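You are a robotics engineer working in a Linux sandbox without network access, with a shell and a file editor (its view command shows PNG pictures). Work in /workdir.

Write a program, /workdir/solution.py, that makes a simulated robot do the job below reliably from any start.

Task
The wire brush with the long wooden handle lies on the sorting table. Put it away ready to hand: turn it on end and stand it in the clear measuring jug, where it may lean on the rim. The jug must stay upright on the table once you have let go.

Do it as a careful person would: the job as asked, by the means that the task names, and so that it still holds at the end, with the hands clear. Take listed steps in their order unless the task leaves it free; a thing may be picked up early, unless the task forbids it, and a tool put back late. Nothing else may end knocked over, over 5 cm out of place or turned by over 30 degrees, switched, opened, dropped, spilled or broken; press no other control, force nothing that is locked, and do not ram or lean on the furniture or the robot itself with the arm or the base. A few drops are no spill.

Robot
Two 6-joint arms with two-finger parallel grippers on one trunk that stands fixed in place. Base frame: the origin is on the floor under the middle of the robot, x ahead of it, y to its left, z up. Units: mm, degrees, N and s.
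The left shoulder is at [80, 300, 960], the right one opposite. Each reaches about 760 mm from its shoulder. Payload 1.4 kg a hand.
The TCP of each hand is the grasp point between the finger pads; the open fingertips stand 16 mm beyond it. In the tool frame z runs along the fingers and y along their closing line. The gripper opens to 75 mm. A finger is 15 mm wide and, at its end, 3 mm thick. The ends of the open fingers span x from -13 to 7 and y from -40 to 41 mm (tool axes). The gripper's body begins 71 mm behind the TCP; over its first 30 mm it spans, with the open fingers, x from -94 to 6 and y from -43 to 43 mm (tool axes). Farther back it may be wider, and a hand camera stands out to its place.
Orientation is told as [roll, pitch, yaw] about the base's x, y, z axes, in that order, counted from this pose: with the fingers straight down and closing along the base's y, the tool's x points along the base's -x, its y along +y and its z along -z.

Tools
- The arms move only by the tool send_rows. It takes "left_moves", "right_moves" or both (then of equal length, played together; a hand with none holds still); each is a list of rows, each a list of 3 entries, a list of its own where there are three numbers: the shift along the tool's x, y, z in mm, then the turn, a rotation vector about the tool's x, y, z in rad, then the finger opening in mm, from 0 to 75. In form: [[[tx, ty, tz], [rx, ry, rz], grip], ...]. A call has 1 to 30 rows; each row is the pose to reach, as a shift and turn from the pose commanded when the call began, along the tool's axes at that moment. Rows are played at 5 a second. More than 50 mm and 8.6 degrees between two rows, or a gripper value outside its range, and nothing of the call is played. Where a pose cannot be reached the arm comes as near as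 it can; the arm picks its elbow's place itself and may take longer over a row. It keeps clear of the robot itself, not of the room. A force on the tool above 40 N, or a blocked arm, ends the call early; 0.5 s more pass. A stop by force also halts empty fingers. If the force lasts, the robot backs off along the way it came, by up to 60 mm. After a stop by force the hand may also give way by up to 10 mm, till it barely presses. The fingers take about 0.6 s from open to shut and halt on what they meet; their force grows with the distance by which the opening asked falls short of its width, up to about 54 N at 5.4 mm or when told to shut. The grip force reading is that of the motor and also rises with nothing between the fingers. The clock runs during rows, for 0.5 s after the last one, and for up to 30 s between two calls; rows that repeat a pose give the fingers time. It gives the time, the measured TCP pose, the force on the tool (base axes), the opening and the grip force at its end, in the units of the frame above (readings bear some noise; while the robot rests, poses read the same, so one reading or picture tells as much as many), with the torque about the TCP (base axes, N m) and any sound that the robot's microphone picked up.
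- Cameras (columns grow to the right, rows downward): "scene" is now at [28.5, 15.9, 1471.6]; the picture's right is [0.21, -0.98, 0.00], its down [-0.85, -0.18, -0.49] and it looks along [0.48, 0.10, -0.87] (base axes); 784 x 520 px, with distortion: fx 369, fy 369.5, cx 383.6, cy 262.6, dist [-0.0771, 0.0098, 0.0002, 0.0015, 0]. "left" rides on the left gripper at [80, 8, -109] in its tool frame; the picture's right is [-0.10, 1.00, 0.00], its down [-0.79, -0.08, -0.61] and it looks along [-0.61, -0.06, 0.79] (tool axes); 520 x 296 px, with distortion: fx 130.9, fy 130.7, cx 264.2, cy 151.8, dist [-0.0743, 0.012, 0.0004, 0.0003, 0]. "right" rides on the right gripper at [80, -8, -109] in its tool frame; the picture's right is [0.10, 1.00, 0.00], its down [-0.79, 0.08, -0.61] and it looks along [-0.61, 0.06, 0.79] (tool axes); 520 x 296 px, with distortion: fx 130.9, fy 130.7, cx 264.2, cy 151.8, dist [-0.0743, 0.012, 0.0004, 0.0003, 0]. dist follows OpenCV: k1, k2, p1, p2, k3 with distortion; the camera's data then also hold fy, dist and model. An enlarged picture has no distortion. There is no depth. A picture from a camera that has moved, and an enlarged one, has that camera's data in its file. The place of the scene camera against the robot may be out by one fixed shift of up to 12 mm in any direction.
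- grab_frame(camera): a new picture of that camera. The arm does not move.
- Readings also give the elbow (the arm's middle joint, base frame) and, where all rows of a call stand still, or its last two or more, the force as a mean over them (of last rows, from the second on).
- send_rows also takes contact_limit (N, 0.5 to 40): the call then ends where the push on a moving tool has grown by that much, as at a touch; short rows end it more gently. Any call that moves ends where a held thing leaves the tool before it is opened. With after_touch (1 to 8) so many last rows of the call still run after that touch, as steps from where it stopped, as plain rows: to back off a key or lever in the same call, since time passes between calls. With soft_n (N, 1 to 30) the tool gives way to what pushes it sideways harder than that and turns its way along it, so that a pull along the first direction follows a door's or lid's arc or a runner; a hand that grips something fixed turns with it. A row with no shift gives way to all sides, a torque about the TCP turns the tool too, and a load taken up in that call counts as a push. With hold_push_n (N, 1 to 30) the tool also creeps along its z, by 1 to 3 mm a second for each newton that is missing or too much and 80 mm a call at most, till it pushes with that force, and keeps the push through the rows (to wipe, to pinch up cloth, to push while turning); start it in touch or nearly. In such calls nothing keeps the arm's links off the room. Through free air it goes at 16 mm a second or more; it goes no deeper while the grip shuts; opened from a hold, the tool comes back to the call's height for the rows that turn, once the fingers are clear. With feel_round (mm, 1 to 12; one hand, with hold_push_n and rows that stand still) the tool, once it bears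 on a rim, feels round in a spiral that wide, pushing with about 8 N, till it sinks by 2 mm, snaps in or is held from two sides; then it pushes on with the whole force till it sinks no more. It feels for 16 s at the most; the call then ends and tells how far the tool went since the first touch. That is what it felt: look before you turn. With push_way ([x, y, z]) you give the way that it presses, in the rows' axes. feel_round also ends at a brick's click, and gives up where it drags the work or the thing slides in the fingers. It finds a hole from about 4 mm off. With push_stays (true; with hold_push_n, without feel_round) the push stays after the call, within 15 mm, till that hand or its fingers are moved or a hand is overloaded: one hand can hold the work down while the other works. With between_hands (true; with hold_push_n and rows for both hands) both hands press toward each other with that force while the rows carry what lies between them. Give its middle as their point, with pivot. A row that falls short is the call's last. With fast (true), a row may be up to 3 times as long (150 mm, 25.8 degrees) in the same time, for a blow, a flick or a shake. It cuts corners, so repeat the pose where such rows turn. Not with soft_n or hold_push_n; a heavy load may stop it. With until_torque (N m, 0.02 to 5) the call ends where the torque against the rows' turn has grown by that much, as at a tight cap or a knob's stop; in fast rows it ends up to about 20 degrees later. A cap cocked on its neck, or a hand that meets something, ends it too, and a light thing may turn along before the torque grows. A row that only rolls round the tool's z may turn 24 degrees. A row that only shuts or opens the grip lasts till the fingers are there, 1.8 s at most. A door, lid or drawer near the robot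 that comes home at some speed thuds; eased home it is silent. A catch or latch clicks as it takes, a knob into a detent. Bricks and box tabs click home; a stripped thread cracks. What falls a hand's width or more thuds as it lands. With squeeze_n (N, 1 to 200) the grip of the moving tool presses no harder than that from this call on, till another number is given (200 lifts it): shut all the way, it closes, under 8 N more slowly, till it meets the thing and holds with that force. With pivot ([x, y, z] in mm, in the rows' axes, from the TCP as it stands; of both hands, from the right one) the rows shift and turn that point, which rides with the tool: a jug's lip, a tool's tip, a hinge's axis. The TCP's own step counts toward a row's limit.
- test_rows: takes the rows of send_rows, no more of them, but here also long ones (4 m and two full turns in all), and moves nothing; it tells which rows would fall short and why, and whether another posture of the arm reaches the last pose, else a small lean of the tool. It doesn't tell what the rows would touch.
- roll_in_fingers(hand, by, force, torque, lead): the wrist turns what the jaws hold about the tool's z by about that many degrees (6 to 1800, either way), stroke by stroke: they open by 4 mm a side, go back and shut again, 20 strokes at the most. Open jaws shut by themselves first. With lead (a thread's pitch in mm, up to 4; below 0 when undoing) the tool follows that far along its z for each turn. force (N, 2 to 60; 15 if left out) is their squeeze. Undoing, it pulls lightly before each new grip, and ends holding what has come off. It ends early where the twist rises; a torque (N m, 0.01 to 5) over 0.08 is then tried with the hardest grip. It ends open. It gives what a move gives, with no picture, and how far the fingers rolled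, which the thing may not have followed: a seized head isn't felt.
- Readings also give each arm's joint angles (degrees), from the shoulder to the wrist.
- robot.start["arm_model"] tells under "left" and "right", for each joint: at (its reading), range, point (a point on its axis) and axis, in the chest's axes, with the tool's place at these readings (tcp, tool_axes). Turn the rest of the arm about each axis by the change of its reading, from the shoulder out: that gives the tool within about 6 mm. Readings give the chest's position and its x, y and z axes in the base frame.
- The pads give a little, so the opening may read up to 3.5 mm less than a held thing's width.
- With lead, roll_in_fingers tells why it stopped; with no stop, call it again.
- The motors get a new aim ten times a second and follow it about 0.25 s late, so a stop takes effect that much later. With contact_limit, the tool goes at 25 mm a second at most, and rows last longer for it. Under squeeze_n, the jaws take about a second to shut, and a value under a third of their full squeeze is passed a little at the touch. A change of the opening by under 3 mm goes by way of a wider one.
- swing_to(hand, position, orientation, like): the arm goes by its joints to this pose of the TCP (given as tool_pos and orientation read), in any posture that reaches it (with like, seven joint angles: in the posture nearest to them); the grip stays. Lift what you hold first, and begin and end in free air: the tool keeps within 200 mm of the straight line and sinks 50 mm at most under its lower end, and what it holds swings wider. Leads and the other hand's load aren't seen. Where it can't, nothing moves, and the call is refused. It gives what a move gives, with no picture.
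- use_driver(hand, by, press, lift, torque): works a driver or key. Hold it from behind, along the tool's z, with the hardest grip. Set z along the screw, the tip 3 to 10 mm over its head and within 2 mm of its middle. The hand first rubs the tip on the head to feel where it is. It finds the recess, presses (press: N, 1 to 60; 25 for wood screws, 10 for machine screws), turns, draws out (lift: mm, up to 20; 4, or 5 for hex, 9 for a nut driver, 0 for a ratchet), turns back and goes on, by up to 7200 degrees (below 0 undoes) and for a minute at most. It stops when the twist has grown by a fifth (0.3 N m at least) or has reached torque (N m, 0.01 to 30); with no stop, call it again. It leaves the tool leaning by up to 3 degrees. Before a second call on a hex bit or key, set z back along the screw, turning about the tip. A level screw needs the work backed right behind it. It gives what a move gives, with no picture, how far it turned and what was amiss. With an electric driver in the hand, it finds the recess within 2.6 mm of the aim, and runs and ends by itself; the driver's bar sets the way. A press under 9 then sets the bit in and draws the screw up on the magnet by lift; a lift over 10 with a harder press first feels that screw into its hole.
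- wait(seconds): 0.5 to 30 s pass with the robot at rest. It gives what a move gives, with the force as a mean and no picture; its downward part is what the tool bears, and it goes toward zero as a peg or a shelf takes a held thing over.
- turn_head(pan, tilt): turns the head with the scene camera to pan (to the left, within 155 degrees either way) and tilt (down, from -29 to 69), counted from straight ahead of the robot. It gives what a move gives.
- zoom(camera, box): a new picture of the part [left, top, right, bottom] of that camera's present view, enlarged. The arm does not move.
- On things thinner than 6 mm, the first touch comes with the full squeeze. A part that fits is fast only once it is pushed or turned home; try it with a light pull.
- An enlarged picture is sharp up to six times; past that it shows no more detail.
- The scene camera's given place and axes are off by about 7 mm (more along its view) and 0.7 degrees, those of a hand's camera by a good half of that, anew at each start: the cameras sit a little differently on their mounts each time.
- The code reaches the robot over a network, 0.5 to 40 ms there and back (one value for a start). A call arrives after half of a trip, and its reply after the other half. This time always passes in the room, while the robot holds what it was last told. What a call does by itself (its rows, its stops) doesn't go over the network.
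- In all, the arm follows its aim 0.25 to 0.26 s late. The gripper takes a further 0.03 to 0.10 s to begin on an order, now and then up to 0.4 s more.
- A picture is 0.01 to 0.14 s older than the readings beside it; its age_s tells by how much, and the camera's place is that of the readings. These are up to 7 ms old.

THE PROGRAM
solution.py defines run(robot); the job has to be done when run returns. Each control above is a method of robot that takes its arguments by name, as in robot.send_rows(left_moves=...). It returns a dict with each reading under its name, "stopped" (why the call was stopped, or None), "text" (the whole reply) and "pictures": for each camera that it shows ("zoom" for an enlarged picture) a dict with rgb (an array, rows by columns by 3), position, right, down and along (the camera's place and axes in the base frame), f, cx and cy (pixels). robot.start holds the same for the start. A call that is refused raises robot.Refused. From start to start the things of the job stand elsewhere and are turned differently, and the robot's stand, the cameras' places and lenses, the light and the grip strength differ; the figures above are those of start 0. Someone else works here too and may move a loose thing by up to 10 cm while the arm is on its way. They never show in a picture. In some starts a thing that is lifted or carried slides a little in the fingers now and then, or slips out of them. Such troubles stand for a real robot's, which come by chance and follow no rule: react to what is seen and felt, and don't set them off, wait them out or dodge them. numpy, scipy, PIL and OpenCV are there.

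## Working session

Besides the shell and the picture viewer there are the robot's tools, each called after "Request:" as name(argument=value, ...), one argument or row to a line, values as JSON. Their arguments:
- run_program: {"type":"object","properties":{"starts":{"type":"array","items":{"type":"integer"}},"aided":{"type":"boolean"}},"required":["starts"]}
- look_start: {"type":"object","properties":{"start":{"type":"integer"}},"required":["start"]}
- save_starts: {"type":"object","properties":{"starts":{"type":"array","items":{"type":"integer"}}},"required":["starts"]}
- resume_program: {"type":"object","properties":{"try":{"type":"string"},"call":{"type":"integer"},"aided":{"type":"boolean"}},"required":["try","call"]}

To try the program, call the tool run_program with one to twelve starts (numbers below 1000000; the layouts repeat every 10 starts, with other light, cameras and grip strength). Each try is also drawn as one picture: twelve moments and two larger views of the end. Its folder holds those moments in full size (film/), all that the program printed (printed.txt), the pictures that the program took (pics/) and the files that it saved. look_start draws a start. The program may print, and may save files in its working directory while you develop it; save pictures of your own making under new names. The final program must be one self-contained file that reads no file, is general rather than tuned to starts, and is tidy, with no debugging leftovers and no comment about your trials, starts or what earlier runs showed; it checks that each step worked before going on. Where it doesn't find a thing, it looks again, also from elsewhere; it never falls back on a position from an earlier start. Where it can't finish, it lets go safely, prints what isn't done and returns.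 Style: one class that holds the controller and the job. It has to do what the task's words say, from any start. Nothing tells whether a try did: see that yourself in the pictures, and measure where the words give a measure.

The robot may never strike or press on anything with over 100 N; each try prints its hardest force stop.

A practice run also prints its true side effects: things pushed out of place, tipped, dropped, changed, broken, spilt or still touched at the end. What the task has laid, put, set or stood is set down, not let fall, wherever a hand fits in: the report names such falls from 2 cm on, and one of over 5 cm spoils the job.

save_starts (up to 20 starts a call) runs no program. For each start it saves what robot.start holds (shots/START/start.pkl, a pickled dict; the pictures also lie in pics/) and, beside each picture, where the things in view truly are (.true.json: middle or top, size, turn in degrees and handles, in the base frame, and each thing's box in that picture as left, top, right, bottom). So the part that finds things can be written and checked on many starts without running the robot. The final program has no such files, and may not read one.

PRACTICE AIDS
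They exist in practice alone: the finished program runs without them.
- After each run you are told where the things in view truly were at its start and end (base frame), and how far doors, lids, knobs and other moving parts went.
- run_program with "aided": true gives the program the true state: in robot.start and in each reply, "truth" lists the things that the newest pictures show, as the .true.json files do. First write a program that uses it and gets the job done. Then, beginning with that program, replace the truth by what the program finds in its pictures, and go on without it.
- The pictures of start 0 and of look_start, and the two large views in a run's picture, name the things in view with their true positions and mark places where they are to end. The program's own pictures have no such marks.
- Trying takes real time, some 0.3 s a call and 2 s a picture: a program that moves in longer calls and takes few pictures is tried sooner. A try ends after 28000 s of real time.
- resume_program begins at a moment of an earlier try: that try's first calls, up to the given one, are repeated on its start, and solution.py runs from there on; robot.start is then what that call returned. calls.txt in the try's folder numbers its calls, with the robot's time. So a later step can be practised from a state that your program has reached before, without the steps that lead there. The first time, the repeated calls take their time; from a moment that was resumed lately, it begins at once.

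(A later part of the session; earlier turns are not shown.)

Request:
run_program(
  starts=[2,3],
  aided=true,
)

```text
start 2: the program ran to its end; ended at 3 s after 6 calls; force stops 0; side effects: none; picture: runs/002_start2/film.png
truly, at the start (base frame, mm): wire brush middle [613.0, -255.0, 740.0], turned 58.0 degrees; measuring jug middle [372.0, -33.0, 792.0], turned -167.0 degrees; buckle middle [419.0, 421.0, 744.0], turned -90.0 degrees; buckle middle [383.0, 454.0, 751.0], turned -37.0 degrees; buckle middle [490.0, 415.0, 745.0], turned 72.0 degrees; buckle middle [447.0, 454.0, 754.0], turned -46.0 degrees; buckle middle [323.0, 460.0, 740.0], turned -49.0 degrees; buckle middle [355.0, 495.0, 762.0], turned 111.0 degrees; buckle middle [492.0, 482.0, 752.0], turned 17.0 degrees; buckle middle [529.0, 453.0, 745.0], turned 98.0 degrees; buckle middle [422.0, 512.0, 746.0], turned 57.0 degrees; buckle middle [570.0, 423.0, 739.0], turned 106.0 degrees; buckle middle [419.0, 542.0, 775.0], turned 80.0 degrees; buckle middle [322.0, 534.0, 757.0], turned 17.0 degrees; buckle middle [362.0, 549.0, 773.0], turned 43.0 degrees; buckle middle [472.0, 538.0, 769.0], turned -75.0 degrees
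truly, at the end (base frame, mm): wire brush middle [613.0, -255.0, 740.0], turned 58.0 degrees; measuring jug middle [372.0, -33.0, 792.0], turned -167.0 degrees; buckle middle [419.0, 421.0, 744.0], turned -90.0 degrees; buckle middle [383.0, 454.0, 751.0], turned -37.0 degrees; buckle middle [490.0, 415.0, 745.0], turned 72.0 degrees; buckle middle [447.0, 454.0, 754.0], turned -46.0 degrees; buckle middle [323.0, 460.0, 740.0], turned -49.0 degrees; buckle middle [355.0, 495.0, 762.0], turned 111.0 degrees; buckle middle [492.0, 482.0, 752.0], turned 17.0 degrees; buckle middle [529.0, 453.0, 745.0], turned 98.0 degrees; buckle middle [422.0, 512.0, 746.0], turned 57.0 degrees; buckle middle [570.0, 423.0, 739.0], turned 106.0 degrees; buckle middle [419.0, 542.0, 775.0], turned 80.0 degrees; buckle middle [322.0, 534.0, 757.0], turned 17.0 degrees; buckle middle [362.0, 549.0, 773.0], turned 43.0 degrees; buckle middle [472.0, 538.0, 769.0], turned -75.0 degrees
es the last pose from here)', 'right hand would fall short': 'row 1, 2 (row 1: joint 4 at its end (1 is at the shoulder); short by 17.0 mm and 71.0 degrees; no clear posture reaches the last pose from here)', 'truth': [{'name': 'wire brush', 'centre': [613.0, -255.0, 740.0], 'size': [266.0, 30.0, 40.0], 'yaw': 58.0, 'tilt': 0, 'foot_top_z': [720.0, 760.0], 'handles': [[573.0, -320.0, 753.0]]}, {'name': 'measuring jug', 'centre': [372.0, -33.0, 792.0], 'size': [173.0, 120.0, 145.0], 'yaw': -167.0, 'tilt': 0, 'foot_top_z': [720.0, 865.0], 'handles': [[293.0, -51.0, 800.0]]}, {'name': 'buckle', 'centre': [419.0, 421.0, 744.0], 'size': [28.0, 33.0, 4.0], 'yaw': -90.0, 'tilt': 67, 'foot_top_z': [727.0, 761.0]}, {'name': 'buckle', 'centre': [383.0, 454.0, 751.0], 'size': [28.0, 33.0, 4.0], 'yaw': -37.0, 'tilt':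 160, 'foot_top_z': [742.0, 760.0]}, {'name': 'buckle', 'centre': [490.0, 415.0, 745.0], 'size': [28.0, 33.0, 4.0], 'yaw': 72.0, 'tilt': 120, 'foot_top_z': [730.0, 760.0]}, {'name': 'buckle', 'centre': [447.0, 454.0, 754.0], 'size': [28.0, 33.0, 4.0], 'yaw': -46.0, 'tilt': 36, 'foot_top_z': [739.0, 768.0]}, {'name': 'buckle', 'centre': [323.0, 460.0, 740.0], 'size': [28.0, 33.0, 4.0], 'yaw': -49.0, 'tilt': 6, 'foot_top_z': [736.0, 744.0]}, {'name': 'buckle', 'centre': [355.0, 495.0, 762.0], 'size': [28.0, 33.0, 4.0], 'yaw': 111.0, 'tilt': 23, 'foot_top_z': [753.0, 771.0]}, {'name': 'buckle', 'centre': [492.0, 482.0, 752.0], 'size': [28.0, 33.0, 4.0], 'yaw': 17.0, 'tilt': 126, 'foot_top_z': [734.0, 771.0]}, {'name': 'buckle', 'centre': [529.0, 453.0, 745.0], 'size': [28.0, 33.0, 4.0], 'yaw': 98.0, 'tilt': 135, 'foot_top_z': [730.0, 761.0]}, {'name': 'buckle', 'centre': [422.0, 512.0, 746.0], 'size': [28.0, 33.0, 4.0], 'yaw': 57.0, 'tilt': 23, 'foot_top_z': [737.0, 756.0]}, {'name': 'buckle', 'centre': [570.0, 423.0, 739.0], 'size': [28.0, 33.0, 4.0], 'yaw': 106.0, 'tilt': 151, 'foot_top_z': [727.0, 751.0]}, {'name': 'buckle', 'centre': [419.0, 542.0, 775.0], 'size': [28.0, 33.0, 4.0], 'yaw': 80.0, 'tilt': 153, 'foot_top_z': [764.0, 787.0]}, {'name': 'buckle', 'centre': [322.0, 534.0, 757.0], 'size': [28.0, 33.0, 4.0], 'yaw': 17.0, 'tilt': 176, 'foot_top_z': [754.0, 761.0]}, {'name': 'buckle', 'centre': [362.0, 549.0, 773.0], 'size': [28.0, 33.0, 4.0], 'yaw': 43.0, 'tilt': 23, 'foot_top_z': [763.0, 783.0]}, {'name': 'buckle', 'centre': [472.0, 538.0, 769.0], 'size': [28.0, 33.0, 4.0], 'yaw': -75.0, 'tilt': 19, 'foot_top_z': [761.0, 777.0]}], 'pictures': {}}

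start 3: the program ran to its end; ended at 3 s after 6 calls; force stops 0; side effects: none; picture: runs/002_start3/film.png
truly, at the start (base frame, mm): wire brush middle [471.0, -171.0, 740.0], turned -41.0 degrees; measuring jug middle [348.0, 105.0, 792.0], turned 114.0 degrees; buckle middle [419.0, 486.0, 745.0], turned 72.0 degrees; buckle middle [348.0, 491.0, 744.0], turned -90.0 degrees; buckle middle [376.0, 525.0, 754.0], turned -46.0 degrees; buckle middle [499.0, 494.0, 739.0], turned 106.0 degrees; buckle middle [458.0, 524.0, 745.0], turned 98.0 degrees; buckle middle [313.0, 525.0, 751.0], turned -37.0 degrees; buckle middle [421.0, 553.0, 752.0], turned 17.0 degrees; buckle middle [527.0, 528.0, 745.0], turned 173.0 degrees; buckle middle [477.0, 570.0, 746.0], turned 158.0 degrees; buckle middle [284.0, 566.0, 762.0], turned 111.0 degrees; buckle middle [401.0, 609.0, 769.0], turned -75.0 degrees; buckle middle [458.0, 598.0, 755.0], turned -111.0 degrees; buckle middle [348.0, 613.0, 775.0], turned 80.0 degrees; buckle middle [512.0, 595.0, 745.0], turned 17.0 degrees
truly, at the end (base frame, mm): wire brush middle [471.0, -171.0, 740.0], turned -41.0 degrees; measuring jug middle [348.0, 105.0, 792.0], turned 114.0 degrees; buckle middle [419.0, 486.0, 745.0], turned 72.0 degrees; buckle middle [348.0, 491.0, 744.0], turned -90.0 degrees; buckle middle [376.0, 525.0, 754.0], turned -46.0 degrees; buckle middle [499.0, 494.0, 739.0], turned 106.0 degrees; buckle middle [458.0, 524.0, 745.0], turned 98.0 degrees; buckle middle [313.0, 525.0, 751.0], turned -37.0 degrees; buckle middle [421.0, 553.0, 752.0], turned 17.0 degrees; buckle middle [527.0, 528.0, 745.0], turned 173.0 degrees; buckle middle [477.0, 570.0, 746.0], turned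 158.0 degrees; buckle middle [284.0, 566.0, 762.0], turned 111.0 degrees; buckle middle [401.0, 609.0, 769.0], turned -75.0 degrees; buckle middle [458.0, 598.0, 755.0], turned -111.0 degrees; buckle middle [348.0, 613.0, 775.0], turned 80.0 degrees; buckle middle [512.0, 595.0, 745.0], turned 17.0 degrees
he last pose from here)', 'right hand would fall short': 'row 1, 2 (row 1: joint 4 at its end (1 is at the shoulder); short by 18.0 mm and 72.0 degrees; no clear posture reaches the last pose from here)', 'truth': [{'name': 'wire brush', 'centre': [471.0, -171.0, 740.0], 'size': [266.0, 30.0, 40.0], 'yaw': -41.0, 'tilt': 0, 'foot_top_z': [720.0, 760.0], 'handles': [[414.0, -121.0, 753.0]]}, {'name': 'measuring jug', 'centre': [348.0, 105.0, 792.0], 'size': [173.0, 120.0, 145.0], 'yaw': 114.0, 'tilt': 0, 'foot_top_z': [720.0, 865.0], 'handles': [[316.0, 178.0, 800.0]]}, {'name': 'buckle', 'centre': [419.0, 486.0, 745.0], 'size': [28.0, 33.0, 4.0], 'yaw': 72.0, 'tilt': 120, 'foot_top_z': [730.0, 760.0]}, {'name': 'buckle', 'centre': [348.0, 491.0, 744.0], 'size': [28.0, 33.0, 4.0], 'yaw': -90.0, 'tilt': 67, 'foot_top_z': [727.0, 761.0]}, {'name': 'buckle', 'centre': [376.0, 525.0, 754.0], 'size': [28.0, 33.0, 4.0], 'yaw': -46.0, 'tilt': 36, 'foot_top_z': [739.0, 768.0]}, {'name': 'buckle', 'centre': [499.0, 494.0, 739.0], 'size': [28.0, 33.0, 4.0], 'yaw': 106.0, 'tilt': 151, 'foot_top_z': [727.0, 751.0]}, {'name': 'buckle', 'centre': [458.0, 524.0, 745.0], 'size': [28.0, 33.0, 4.0], 'yaw': 98.0, 'tilt': 135, 'foot_top_z': [730.0, 761.0]}, {'name': 'buckle', 'centre': [313.0, 525.0, 751.0], 'size': [28.0, 33.0, 4.0], 'yaw': -37.0, 'tilt': 160, 'foot_top_z': [742.0, 760.0]}, {'name': 'buckle', 'centre': [421.0, 553.0, 752.0], 'size': [28.0, 33.0, 4.0], 'yaw': 17.0, 'tilt':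 126, 'foot_top_z': [734.0, 771.0]}, {'name': 'buckle', 'centre': [527.0, 528.0, 745.0], 'size': [28.0, 33.0, 4.0], 'yaw': 173.0, 'tilt': 71, 'foot_top_z': [726.0, 765.0]}, {'name': 'buckle', 'centre': [477.0, 570.0, 746.0], 'size': [28.0, 33.0, 4.0], 'yaw': 158.0, 'tilt': 23, 'foot_top_z': [736.0, 755.0]}, {'name': 'buckle', 'centre': [284.0, 566.0, 762.0], 'size': [28.0, 33.0, 4.0], 'yaw': 111.0, 'tilt': 23, 'foot_top_z': [753.0, 771.0]}, {'name': 'buckle', 'centre': [401.0, 609.0, 769.0], 'size': [28.0, 33.0, 4.0], 'yaw': -75.0, 'tilt': 19, 'foot_top_z': [761.0, 777.0]}, {'name': 'buckle', 'centre': [458.0, 598.0, 755.0], 'size': [28.0, 33.0, 4.0], 'yaw': -111.0, 'tilt': 18, 'foot_top_z': [746.0, 763.0]}, {'name': 'buckle', 'centre': [348.0, 613.0, 775.0], 'size': [28.0, 33.0, 4.0], 'yaw': 80.0, 'tilt': 153, 'foot_top_z': [764.0, 787.0]}, {'name': 'buckle', 'centre': [512.0, 595.0, 745.0], 'size': [28.0, 33.0, 4.0], 'yaw': 17.0, 'tilt': 163, 'foot_top_z': [738.0, 753.0]}], 'pictures': {}}
```

```bash
cd /workdir; ls -R runs/002_start2; cut -c1-700 runs/002_start2/printed.txt | grep -v buckle | head -70; cat runs/002_start2/calls.txt | cut -c1-300
```

```text
runs/002_start2:
calls.txt
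film
film.png
pics
printed.txt
solution.py
z.pkl

runs/002_start2/film:
00_0s.png
01_0s.png
02_0s.png
03_0s.png
04_0s.png
05_0s.png
06_3s.png
07_3s.png
08_3s.png
09_3s.png
10_3s.png
11_3s.png

runs/002_start2/pics:
000_left.json
000_left.png
000_right.json
000_right.png
000_scene.json
000_scene.png
001_zoom.json
001_zoom.png
002_zoom.json
002_zoom.png
003_zoom.json
003_zoom.png
4.29 times; it has an f, cx and cy of its own
{'position': array([  32. ,  -19.4, 1475.5]), 'right': array([-0.2408, -0.9706,  0.    ]), 'down': array([-0.8183,  0.203 , -0.5377]), 'along': array([ 0.5219, -0.1295, -0.8431]), 'f': 1952.0, 'cx': 212.1, 'cy': 527.3, 'age_s': 0.053, 'rgb': (521, 784, 3)}
4.29 times; it has an f, cx and cy of its own
{'position': array([  32. ,  -19.4, 1475.5]), 'right': array([-0.2408, -0.9706,  0.    ]), 'down': array([-0.8183,  0.203 , -0.5377]), 'along': array([ 0.5219, -0.1295, -0.8431]), 'f': 1950.6, 'cx': 573.6, 'cy': 37.3, 'age_s': 0.026, 'rgb': (521, 784, 3)}
{'position': array([ 318.2, -305.9,  993.4]), 'right': array([-0.1079,  0.9942,  0.0061]), 'down': array([0.7798, 0.0808, 0.6208]), 'along': array([ 0.6167,  0.0717, -0.7839]), 'f': 176.0, 'cx': 266.7, 'cy': 103.7, 'age_s': 0.048, 'rgb': (295, 520, 3)}
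t: 1.8
left_tool_pos: [395.3, 299.0, 889.4]
left_orientation: [0.3, 0.4, -0.7]
left_force: [0.1, 0.1, -0.1]
left_ft_torque: [-0.01, 0.0, 0.01]
left_finger_gap: 74.9
left_gripper_force: 0.0
left_joint angles: [0.4, 26.4, 0.0, 92.7, 61.2, 90.3, -0.3]
left_elbow: [197.0, 298.8, 1195.9]
right_tool_pos: [397.0, -296.8, 920.3]
right_orientation: [0.4, 0.2, 0.5]
right_force: [0.2, 1.1, -2.6]
right_ft_torque: [-0.05, -0.08, -0.03]
right_finger_gap: 0.0
right_gripper_force: 43.2
right_joint angles: [0.4, 25.2, 0.0, 87.3, 67.7, 89.6, -0.1]
right_elbow: [191.9, -299.0, 1199.0]
right joints allow a turn about the tool's z of: [120.0, -120.0]
chest position: [0.0, -0.1, 960.0]
chest axes: [[1.0, 0.0, 0.0], [0.0, 1.0, 0.0], [0.0, 0.0, 1.0]]
head pan, tilt: [-13.9, 57.5] dict_keys(['stopped', 'text', 't', 'left_tool_pos', 'left_orientation', 'left_force', 'left_ft_torque', 'left_finger_gap', 'left_gripper_force', 'left_joint angles', 'left_elbow', 'right_tool_pos', 'right_orientation', 'right_force', 'right_ft_torque', 'right_finger_gap', 'right_gripper_force', 'right_joint angles', 'right_elbow', "right joints allow a turn about the tool's z of", 'chest position', 'chest axes', 'head pan, tilt', 'truth', 'pictures']) dict_keys([])
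t: 3.0
left_tool_pos: [395.3, 299.0, 889.4]
left_orientation: [0.3, 0.4, -0.7]
left_force: [-1.1, 0.0, -0.5]
left_ft_torque: [-0.02, -0.07, 0.03]
left_finger_gap: 74.9
left_gripper_force: 0.2
left_joint angles: [0.4, 26.4, 0.0, 92.7, 61.2, 90.3, -0.3]
left_elbow: [197.0, 298.8, 1195.9]
right_tool_pos: [397.1, -296.8, 920.4]
right_orientation: [0.4, 0.2, 0.5]
right_force: [0.0, 0.2, -1.8]
right_ft_torque: [-0.01, -0.06, 0.01]
right_finger_gap: 0.0
right_gripper_force: 43.4
right_joint angles: [0.4, 25.2, 0.0, 87.3, 67.7, 89.6, -0.1]
right_elbow: [191.9, -299.0, 1199.0]
chest position: [0.0, -0.1, 960.0]
chest axes: [[1.0, 0.0, 0.0], [0.0, 1.0, 0.0], [0.0, 0.0, 1.0]]
head pan, tilt: [-0.1, 55.1] dict_keys(['stopped', 'text', 't', 'left_tool_pos', 'left_orientation', 'left_force', 'left_ft_torque', 'left_finger_gap', 'left_gripper_force', 'left_joint angles', 'left_elbow', 'right_tool_pos', 'right_orientation', 'right_force', 'right_ft_torque', 'right_finger_gap', 'right_gripper_force', 'right_joint angles', 'right_elbow', 'chest position', 'chest axes', 'head pan, tilt', 'truth', 'pictures']) dict_keys([])
{'stopped': None, 'text': 'right hand would fall short: row 1, 2 (row 1: joint 4 at its end (1 is at the shoulder); short by 17.0 mm and 71.0 degrees; no clear posture reaches the last pose from here)', 'right hand would fall short': 'row 1, 2 (row 1: joint 4 at its end (1 is at the shoulder); short by 17.0 mm and 71.0 degrees; no clear posture reaches the last pose from here)', 'truth': [{'name': 'wire brush', 'centre': [613.0, -255.0, 740.0], 'size': [266.0, 30.0, 40.0], 'yaw': 58.0, 'tilt': 0, 'foot_top_z': [720.0, 760.0], 'handles': [[573.0, -320.0, 753.0]]}, {'name': 'measuring jug', 'centre': [372.0, -33.0, 792.0], 'size': [173.0, 120.0, 145.0], 'yaw': -167.0, 'tilt':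 0, 'foot_top_z': 
1 0.1 s zoom
2 0.1 s zoom
3 0.1 s zoom
4 1.8 s send_rows
5 3.0 s turn_head
6 3.0 s test_rows
```

```bash
cd /workdir; cat > dev/mos.py <<'E'
import sys, numpy as np
from PIL import Image
out=sys.argv[1]; n=int(sys.argv[2]); sc=float(sys.argv[3]); fs=sys.argv[4:]
ims=[Image.open(f).convert('RGB') for f in fs]
ims=[i.resize((int(i.width*sc),int(i.height*sc)),Image.LANCZOS) for i in ims]
w=max(i.width for i in ims); h=max(i.height for i in ims)
M=Image.new('RGB',(w*n,h*((len(ims)+n-1)//n)))
for k,i in enumerate(ims): M.paste(i,((k%n)*w,(k//n)*h))
M.save(out)
E
python3 dev/mos.py dev/v.png 2 1 runs/002_start{2,3}/pics/00{1,2}_zoom.png
```

```text
(no output)
```

View /workdir/dev/v.png

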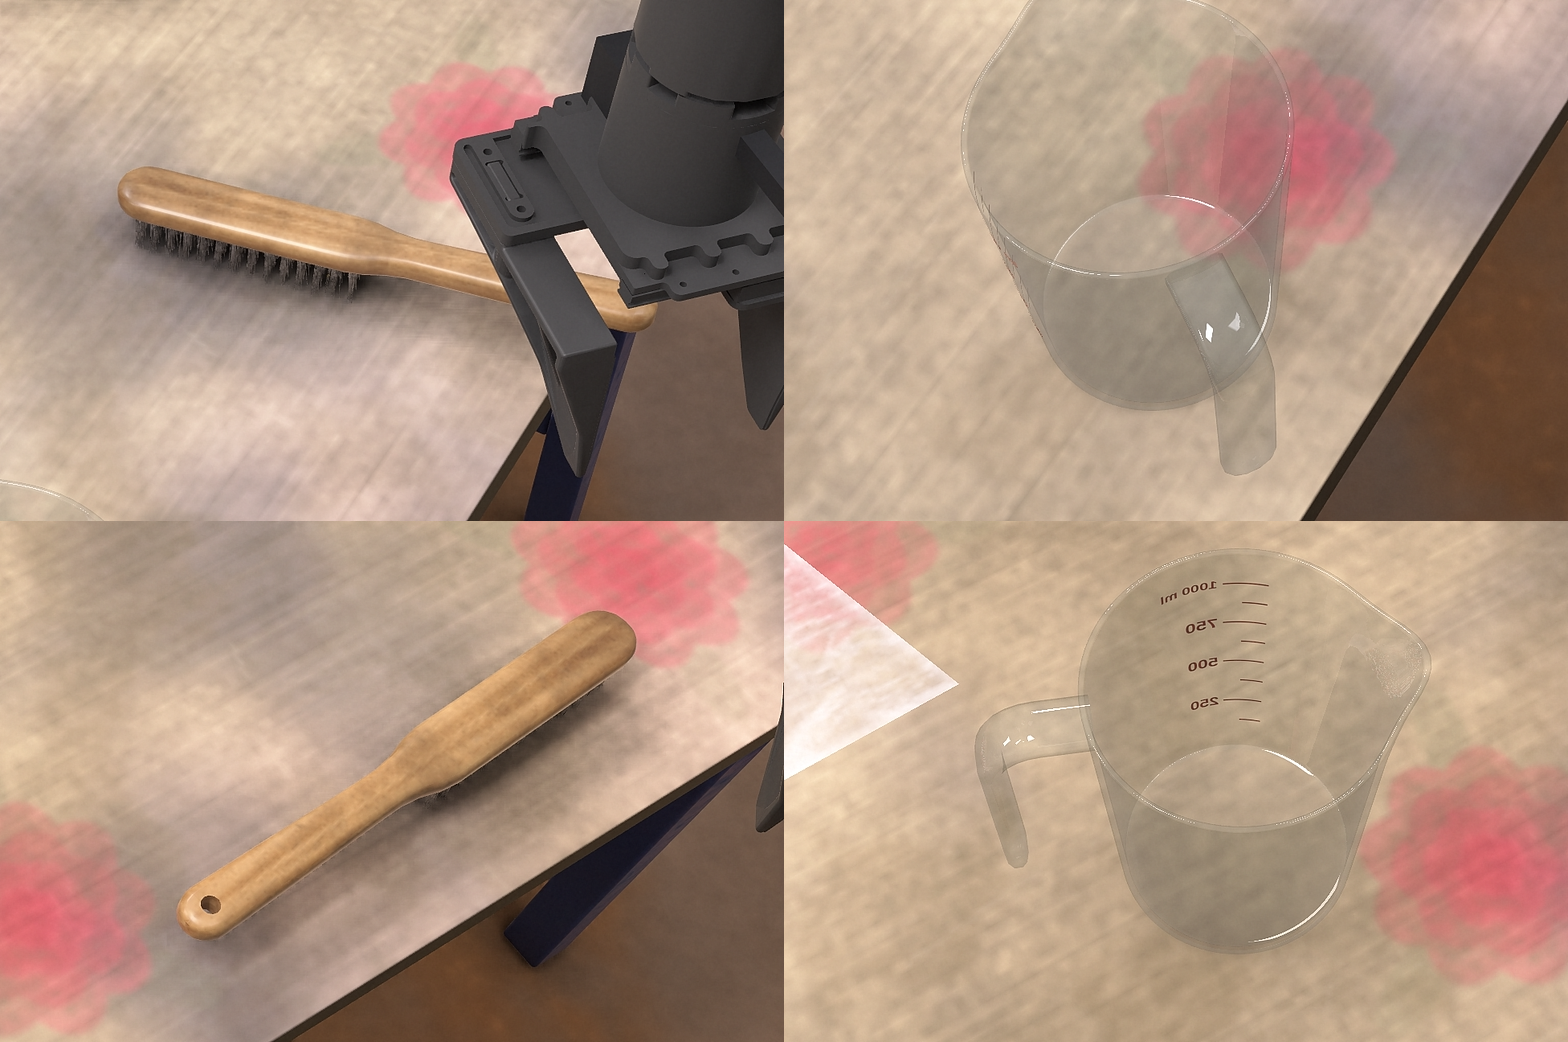

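```bash
cd /workdir; cat > dev/kin0.py <<'E'
import pickle, numpy as np
from scipy.spatial.transform import Rotation as Rot
np.set_printoptions(precision=2,suppress=True,linewidth=150)
def fk(m,q):
    R=np.eye(3); t=np.zeros(3); pts=[]; axs=[]
    for p,a,d in zip(np.array(m['point']),np.array(m['axis']),np.radians(np.array(q)-m['at'])):
        pts.append(R@p+t); axs.append(R@a)
        r=Rot.from_rotvec(a*d).as_matrix()
        t=R@(p-r@p)+t; R=R@r
    return R@m['tcp']+t, R@np.array(m['tool_axes']).T, np.array(pts), np.array(axs)
for i in (0,3,8):
    s=pickle.load(open(f'shots/{i}/start.pkl','rb'))
    for h in('left','right'):
        m=s['arm_model'][h]
        p,R,pts,axs=fk(m,[0,0,0,90,90,90,0])
        print(h,p,R.ravel(),pts.ravel())
        if i==0: print(axs.ravel())
        o=s[h+'_orientation']
        print(np.abs(Rot.from_euler('xyz',o,degrees=True).as_matrix()@np.diag([-1,1,-1])-np.array(m['tool_axes']).T).max())
E
python3 dev/kin0.py
```

```text
left [280.98 299.97  83.75] [-1. -0.  0. -0.  1. -0. -0. -0. -1.] [ 60.   300.   -40.9   80.   299.99   0.    80.   299.99   0.    79.96 299.94 263.99 324.99 299.98 324.01 364.5  300.07 250.06 324.95 300.03 214.7 ]
[ 0.  0. -1. -0.  1.  0.  0.  0.  0. -0.  1. -0. -0.  1. -0.  1.  0.  0. -0.  0.  1.]
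0.0007265222071036748
right [ 281.06 -299.96   83.78] [-1. -0.  0. -0.  1.  0. -0.  0. -1.] [  60.   -300.    -40.9    80.   -300.02    0.     80.   -300.02    0.     79.95 -300.02  264.04  325.04 -300.    324.01  364.52 -300.03  250.06
  325.03 -299.94  214.8 ]
[ 0.  0.  1.  0.  1.  0.  0.  0.  0.  0.  1.  0.  0.  1.  0. -1.  0. -0.  0.  0. -1.]
0.0007282158837542078
left [281.03 300.01  83.73] [-1.  0. -0.  0.  1. -0.  0.  0. -1.] [ 60.   300.   -40.9   80.   300.     0.    80.   300.     0.    80.02 300.   263.99 325.02 299.93 324.02 364.48 299.93 250.01 324.95 299.95 214.72]
0.0008812496648967563
right [ 280.98 -300.06   83.67] [-1.  0. -0.  0.  1. -0.  0. -0. -1.] [  60.   -300.    -40.9    80.   -300.      0.     80.   -300.      0.     80.   -299.98  264.04  325.08 -299.97  323.96  364.49 -299.97  249.98
  325.06 -300.    214.66]
0.0006375494616204271
left [280.96 300.02  83.66] [-1. -0. -0. -0.  1.  0.  0. -0. -1.] [ 60.   300.   -40.9   80.   300.     0.    80.   300.     0.    79.97 299.93 263.99 325.01 300.   324.   364.51 300.   250.03 324.97 299.96 214.69]
0.0008629295378941734
right [ 281.03 -299.97   83.71] [-1. -0.  0. -0.  1.  0.  0.  0. -1.] [  60.   -300.    -40.9    80.   -300.01    0.     80.   -300.01    0.     79.99 -299.98  263.95  325.05 -299.93  324.    364.48 -299.95  250.
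  325.   -300.    214.69]
0.00042604896431236265
```

View /workdir/runs/002_start3/film.png

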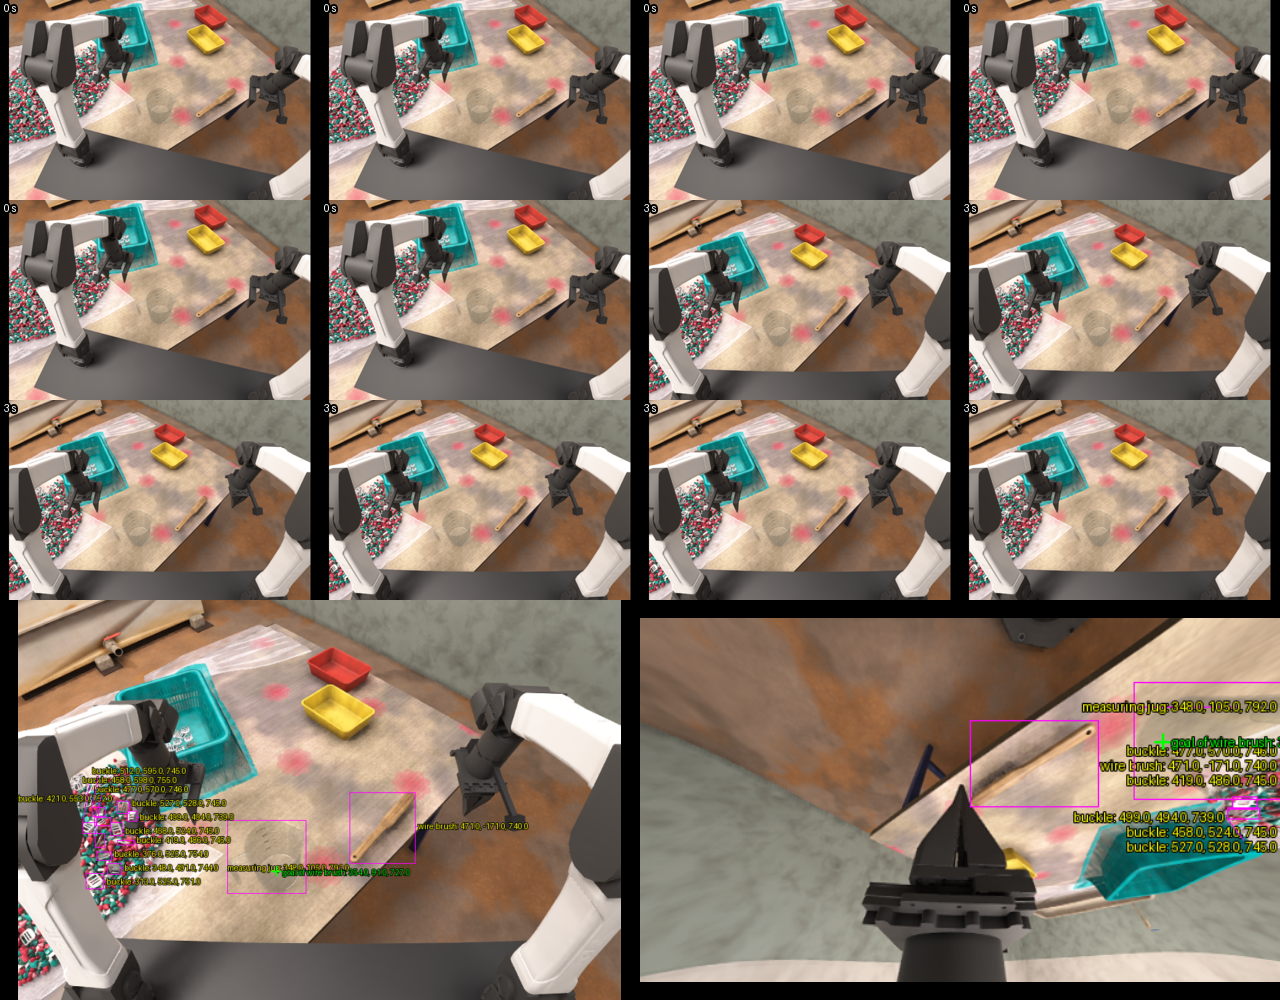

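```bash
cd /workdir; cat > dev/kin.py <<'E'
import numpy as np, json
from scipy.spatial.transform import Rotation as Rot
UP=np.array([0,0,1.])
FORE=np.hypot(245,60); BEND=np.arctan2(60,245)
LO=np.array([-100,-60,18,-88,-88,-118.]); HI=np.array([100,118,165,88,88,118.])
def ik(side,p,R):
    x,y,z=R[...,0],R[...,1],R[...,2]
    w=p-166.3*z-44*x-np.array([60,300*side,960.])
    q1=np.arctan2(w[...,1],w[...,0])
    out=np.stack([np.cos(q1),np.sin(q1),0*q1],-1); n=np.cross(UP,out)
    pitch=np.arctan2((z*out).sum(-1),-z[...,2])  # 0 down, + outward
    q5=np.arcsin(np.clip((z*n).sum(-1),-1,1))
    a5=out*np.cos(pitch)[...,None]+UP*np.sin(pitch)[...,None]
    q6=np.arctan2((a5*y).sum(-1),-(a5*x).sum(-1))
    r=np.hypot(w[...,0],w[...,1])-20-74*np.sin(pitch); h=w[...,2]+74*np.cos(pitch)
    d=np.hypot(r,h)
    e=np.arccos(np.clip((d*d-264**2-FORE**2)/(2*264*FORE),-1,1))
    q2=np.arctan2(r,h)-np.arctan2(FORE*np.sin(e),264+FORE*np.cos(e))
    q3=e+BEND
    q4=np.pi-pitch-q2-q3
    return np.degrees(np.stack([q1,q2,q3,q4,q5,q6],-1)), d
def margin(side,p,R):
    q,d=ik(side,p,R)
    return np.minimum(np.minimum(q-LO,HI-q).min(-1),(516-d)/2)
def grasp(theta,psi,flip):
    # brush frame: x towards the head, z up
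    R0=np.diag([1.,-1,-1]) if not flip else np.diag([-1.,1,-1])
    return Rot.from_euler('x',psi,degrees=True).as_matrix()@Rot.from_euler('y',-theta,degrees=True).as_matrix()@R0
if __name__=='__main__':
    np.set_printoptions(precision=1,suppress=True,linewidth=150)
    print(ik(-1,np.array([399.8,-302.9,884.6]),Rot.from_euler('xyz',[-.4,-.6,.1],degrees=True).as_matrix()@np.diag([-1,1,-1])))
    for i in range(10):
        t=json.load(open(f'shots/{i}/pics/000_scene.true.json'))['things']
        b,j=t[0],t[1]
        B=Rot.from_euler('z',b['yaw'],degrees=True).as_matrix()
        jc=np.array(j['centre'][:2])-14*np.array([np.cos(np.radians(j['yaw'])),np.sin(np.radians(j['yaw']))])
        print('layout',i,b['centre'],b['yaw'],jc)
        for side in(1,-1):
            for flip in(0,1):
                res=[]
                for psi in(0,-15,15,-30,30):
                  ths=[]
                  for th in range(-20,61,10):
                    best=-99
                    for s in(190,210,230):
                        G=grasp(th,psi,flip)
                        p=np.array([*b['centre'][:2],753])+B[:,0]*(133-s)
                        m1=min(margin(side,p,B@G),margin(side,p+[0,0,60],B@G))
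                        V=Rot.from_euler('yz',[[90,a] for a in range(0,360,10)],degrees=True).as_matrix()
                        m2=np.minimum(margin(side,np.array([*jc,724+s]),V@G),margin(side,np.array([*jc,890+s]),V@G)).max()
                        best=max(best,min(m1,m2))
                    if best>5: ths.append(f'{th}:{best:.0f}')
                  if ths: res.append(f'psi{psi} '+','.join(ths))
                if res: print('   ','L' if side>0 else 'R','flip' if flip else 'norm',' | '.join(res))
E
python3 dev/kin.py
```

```text
(array([-0.2, 26.8, 93.1, 59.5, -0.4, -0.3]), np.float64(397.31783859379306))
layout 0 [711.0, -139.0, 740.0] -5.0 [492. -18.]
    R flip psi-15 40:5 | psi15 30:9,40:6 | psi30 20:7,30:12
layout 1 [555.0, -162.0, 740.0] 51.0 [430.7 -39.8]
    R flip psi0 10:8,20:18,30:16,40:9,50:5 | psi-15 10:5,20:6,30:11,40:12,50:9 | psi15 10:5,20:6,30:11,40:12,50:9 | psi-30 10:8,20:18,30:16,40:9,50:5 | psi30 20:11,30:16,40:9,50:5
layout 2 [613.0, -255.0, 740.0] 58.0 [385.6 -29.9]
    R norm psi0 10:8,20:10,30:12,40:13,50:13,60:6 | psi-15 10:7,20:10,30:12,40:13,50:13,60:8 | psi15 20:10,30:13,40:13,50:13,60:6 | psi-30 10:8,20:11,30:13,40:14,50:15,60:11 | psi30 50:9,60:7
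    R flip psi0 20:11,30:15,40:15,50:11 | psi-15 10:8,20:18,30:16,40:10,50:7,60:6 | psi15 40:7,50:7,60:6 | psi-30 20:11,30:15,40:15,50:11
layout 3 [471.0, -171.0, 740.0] -41.0 [353.7  92.2]
    L flip psi0 20:10,30:13,40:13,50:12,60:9 | psi-15 20:18,30:22,40:16,50:11,60:5 | psi15 20:13,30:17,40:16,50:11,60:5 | psi-30 20:10,30:13,40:13,50:12,60:9 | psi30 20:6,30:13,40:13,50:12,60:9
    R norm psi0 0:15,10:19,20:23,30:27,40:26,50:17 | psi-15 0:17,10:20,20:24,30:27,40:27,50:17 | psi15 0:14,10:18,20:23,30:27,40:26,50:17 | psi-30 20:8,30:13,40:18,50:17 | psi30 0:14,10:18,20:23,30:27,40:26,50:17
    R flip psi0 10:8,20:18,30:14,40:8,50:6 | psi-15 10:8,20:12,30:11,40:11,50:6 | psi15 10:8,20:12,30:11,40:11,50:6 | psi-30 30:6,40:8,50:6 | psi30 10:8,20:18,30:14,40:8,50:6
layout 4 [610.0, -91.0, 740.0] -138.0 [448.2  87. ]
layout 5 [660.0, -163.0, 740.0] -2.0 [445.2   5.4]
    L flip psi-30 40:6
    R flip psi0 20:6,30:11,40:11,50:6 | psi-15 20:10,30:14,40:7,50:6 | psi15 10:8,20:14,30:14,40:7,50:6 | psi-30 30:11,40:11,50:6 | psi30 10:8,20:11,30:11,40:11,50:6
layout 6 [571.0, -167.0, 740.0] -162.0 [553.6 142.6]
layout 7 [604.0, 14.0, 740.0] 150.0 [512.5 -81.2]
layout 8 [536.0, -183.0, 740.0] 92.0 [536.  176.6]
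    R norm psi0 -20:12,-10:23,0:23,10:22 | psi-15 -20:13,-10:26,0:31,10:22,20:5 | psi-30 -20:12,-10:27,0:31,10:22
layout 9 [646.0, -1.0, 740.0] 150.0 [506.4 -73.8]
```

```bash
cd /workdir
cat > dev/exp1.py <<'E'
import pickle, numpy as np
from scipy.spatial.transform import Rotation as Rot
np.set_printoptions(precision=1,suppress=True,linewidth=170)
UP=np.array([0,0,1.])
FORE=np.hypot(245,60); BEND=np.arctan2(60,245)
LO=np.array([-100,-60,18,-88,-88,-118.]); HI=np.array([100,118,165,88,88,118.])
SIDE={'left':1,'right':-1}
DOWN=np.diag([-1.,1,-1])
def ik(side,p,R):
    x,y,z=R[...,0],R[...,1],R[...,2]
    w=p-166.3*z-44*x-np.array([60,300*side,960.])
    q1=np.arctan2(w[...,1],w[...,0])
    out=np.stack([np.cos(q1),np.sin(q1),0*q1],-1); n=np.cross(UP,out)
    pitch=np.arctan2((z*out).sum(-1),-z[...,2])
    q5=np.arcsin(np.clip((z*n).sum(-1),-1,1))
    a5=out*np.cos(pitch)[...,None]+UP*np.sin(pitch)[...,None]
    q6=np.arctan2((a5*y).sum(-1),-(a5*x).sum(-1))
    r=np.hypot(w[...,0],w[...,1])-20-74*np.sin(pitch); h=w[...,2]+74*np.cos(pitch)
    d=np.hypot(r,h)
    e=np.arccos(np.clip((d*d-264**2-FORE**2)/(2*264*FORE),-1,1))
    q2=np.arctan2(r,h)-np.arctan2(FORE*np.sin(e),264+FORE*np.cos(e))
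    q3=e+BEND
    q4=np.pi-pitch-q2-q3
    return np.degrees(np.stack([q1,q2,q3,q4,q5,q6],-1)), d
def fk(side,q):
    q1,q2,q3,q4,q5,q6=np.radians(q)
    out=np.array([np.cos(q1),np.sin(q1),0]); n=np.cross(UP,out)
    v=lambda a: out*np.sin(a)+UP*np.cos(a)
    w=np.array([60,300*side,960.])+20*out+264*v(q2)+FORE*v(q2+q3-BEND)+74*v(q2+q3+q4)
    z=v(q2+q3+q4)*np.cos(q5)+n*np.sin(q5); a5=v(q2+q3+q4-np.pi/2)
    x0=-a5; y0=np.cross(z,x0)
    x=x0*np.cos(q6)+y0*np.sin(q6)
    R=np.stack([x,np.cross(z,x),z],1)
    return w+166.3*z+44*x,R
def margin(side,p,R):
    q,d=ik(side,p,R)
    return np.minimum(np.minimum(q-LO,HI-q).min(-1),(516-d)/2)
def grasp(theta,psi,flip):
    R0=np.diag([1.,-1,-1]) if not flip else np.diag([-1.,1,-1])
    return Rot.from_euler('x',psi,degrees=True).as_matrix()@Rot.from_euler('y',-theta,degrees=True).as_matrix()@R0
class C:
    def __init__(s,robot):
        s.robot=robot; s.r=robot.start; s.log=[]
        s.cmd={h:s.read(h) for h in SIDE}; s.grip={h:75 for h in SIDE}
        s.cam=s.r['pictures']['scene']
    def read(s,h):
        return np.array(s.r[h+'_tool_pos']),Rot.from_euler('xyz',s.r[h+'_orientation'],degrees=True).as_matrix()@DOWN
    def play(s,h,poses,**kw):
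        for k in range(0,len(poses),30):
            p0,R0=s.cmd[h]; ch=poses[k:k+30]
            rows=[[(R0.T@(p-p0)).tolist(),Rot.from_matrix(R0.T@R).as_rotvec().tolist(),s.grip[h]] for p,R in ch]
            s.r=s.robot.send_rows(**{h+'_moves':rows},**kw)
            s.cmd[h]=ch[-1]
            extra={k:v for k,v in s.r.items() if not k.startswith(('left','right','chest','head')) and k not in('t','text','truth','pictures') and v}
            if extra: print(extra)
            if s.r['stopped']:
                s.cmd[h]=s.read(h); return False
        return True
    def line(s,h,p,R,step=20,**kw):
        p0,R0=s.cmd[h]; rv=Rot.from_matrix(R0.T@R).as_rotvec()
        n=int(max(np.linalg.norm(p-p0)/step,np.degrees(np.linalg.norm(rv))/6))+1
        return s.play(h,[(p0+(p-p0)*t,R0@Rot.from_rotvec(rv*t).as_matrix()) for t in np.arange(1,n+1)/n],**kw)
    def joint(s,h,p,R):
        q0=ik(SIDE[h],*s.cmd[h])[0]; q1=ik(SIDE[h],p,R)[0]
        n=int(np.abs(q1-q0).sum()/8)+1
        return s.play(h,[fk(SIDE[h],q0+(q1-q0)*t) for t in np.arange(1,n+1)/n])
    def settle(s,h,p,R,n=2):
        for i in range(n):
            a,A=s.read(h); print('  off',a-p,np.degrees(Rot.from_matrix(A@R.T).as_rotvec()))
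            s.line(h,s.cmd[h][0]+p-a,R@A.T@s.cmd[h][1])
        a,A=s.read(h); print('  off',a-p,np.degrees(Rot.from_matrix(A@R.T).as_rotvec()))
    def snap(s,h,tag,pt,half=110):
        cam=s.cam; d=np.array(pt)-cam['position']
        u=cam['cx']+cam['f']*d@cam['right']/(d@cam['along']); v=cam['cy']+cam['f']*d@cam['down']/(d@cam['along'])
        z=s.robot.zoom(camera='scene',box=[int(u-half*1.5),int(v-half),int(u+half*1.5),int(v+half)])
        g=s.robot.grab_frame(camera=h)
        tr={t['name']:t for t in z['truth'] if t['name']!='buckle'}
        s.log.append(dict(tag=tag,hand=h,r={k:v for k,v in s.r.items() if k not in('pictures','truth')},zoom=z['pictures']['zoom'],hcam=g['pictures'][h],truth=tr))
        a,A=s.read(h); b=tr.get('wire brush')
        print(tag,'t',s.r['t'],'tcp',a,'F',s.r[h+'_force'],'T',s.r[h+'_ft_torque'],'gap',s.r[h+'_finger_gap'],s.r[h+'_gripper_force'],'q',s.r[h+'_joint angles'])
        if b: print('    brush',b['centre'],b['yaw'],b['tilt'],b['foot_top_z'],'in tool: c',A.T@(b['centre']-a),'h',A.T@(b['handles'][0]-a))
        print('    jug',tr.get('measuring jug',{}).get('centre'))
        return tr
def run(robot):
    c=C(robot)
    robot.turn_head(pan=-5,tilt=52); c.cam=robot.grab_frame(camera='scene')['pictures']['scene']
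    for h in SIDE: c.line(h,np.array([330,420*SIDE[h],1030.]),Rot.from_euler('yz',[-20,20*SIDE[h]],degrees=True).as_matrix()@DOWN)
    tr=c.snap('right','start',[550,-50,760],170)
    b,j=tr['wire brush'],tr['measuring jug']
    h='right'; side=-1
    flip=b['yaw']>0 and b['yaw']<55 or abs(b['yaw'])<10; th=25 if b['yaw']<80 else 10; s=205
    G=grasp(th,0,flip)
    for k in range(2):
        B=Rot.from_euler('z',b['yaw'],degrees=True).as_matrix()
        p=np.array([*b['centre'][:2],751])+B[:,0]*(133-s); R=B@G
        if k==0: c.joint(h,p+[0,0,180],R)
        c.line(h,p+[0,0,70],R); c.settle(h,p+[0,0,70],R)
        tr=c.snap(h,'hover',b['centre'])
        if tr['wire brush']['centre']==b['centre']: break
        b=tr['wire brush']
    c.line(h,c.cmd[h][0]-[0,0,62],c.cmd[h][1],step=10); c.settle(h,p,R,1)
    c.snap(h,'down',b['centre'],60)
    c.grip[h]=0; c.play(h,[c.cmd[h]]*3)
    c.snap(h,'shut',b['centre'],60)
    c.line(h,c.cmd[h][0]+[0,0,60],c.cmd[h][1],step=10)
    c.snap(h,'lift',b['centre'])
    c.line(h,c.cmd[h][0]+[0,0,170],c.cmd[h][1])
    tr=c.snap(h,'lift2',c.cmd[h][0],150)
    j=tr.get('measuring jug',j)
    jc=np.array(j['centre'][:2])-14*np.array([np.cos(np.radians(j['yaw'])),np.sin(np.radians(j['yaw']))])
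    V=Rot.from_euler('yz',[[90,a] for a in range(0,360,10)],degrees=True).as_matrix()
    m=np.minimum(margin(side,np.array([*jc,724+s]),V@G),margin(side,np.array([*jc,890+s]),V@G))
    q=ik(side,np.array([*jc,890+s]),V@G)[0]; m=m-0.03*np.abs(q-ik(side,*c.cmd[h])[0]).sum(-1)
    V=V[m.argmax()]; R=V@G; p=np.array([*jc,900+s])+13*V[:,2]
    c.joint(h,p,R); c.settle(h,p,R)
    tr=c.snap(h,'above',[*jc,920]); b=tr['wire brush']; j=tr['measuring jug']
    jc=np.array(j['centre'][:2])-14*np.array([np.cos(np.radians(j['yaw'])),np.sin(np.radians(j['yaw']))])
    ax=np.array(b['centre'])+13*V[:,2]-b['handles'][0]; tip=b['centre']+ax/76*133
    print('tip',tip,'jug',jc)
    c.line(h,c.cmd[h][0]+[*(jc-tip[:2]),0],c.cmd[h][1])
    c.snap(h,'above2',[*jc,920])
    c.line(h,c.cmd[h][0]+[0,0,755-tip[2]],c.cmd[h][1],step=12)
    c.snap(h,'in',[*jc,850])
    for k in range(8):
        c.line(h,c.cmd[h][0]+[0,0,-5],c.cmd[h][1],step=3)
        b=[t for t in c.r['truth'] if t['name']=='wire brush']
        print('cmd',c.cmd[h][0],'read',c.read(h)[0],c.r[h+'_force'],c.r[h+'_ft_torque'],b and (b[0]['centre'],b[0]['foot_top_z']))
    c.snap(h,'bottom',[*jc,850])
    c.grip[h]=60; c.play(h,[c.cmd[h]]*4)
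    c.snap(h,'open',[*jc,850])
    c.line(h,c.cmd[h][0]-80*c.cmd[h][1][:,2]+[0,0,40],c.cmd[h][1],step=10)
    c.snap(h,'away',[*jc,850])
    pickle.dump(c.log,open('log.pkl','wb'))
    print('\n'*1500)
E
cp dev/exp1.py solution.py; python3 -c "
from solution import *
q=np.array([20,30,80,40,35,-70.]); print(ik(1,*fk(1,q)))"
```

```text
(array([ 20.,  30.,  80.,  40.,  35., -70.]), np.float64(432.4151221666756))
```

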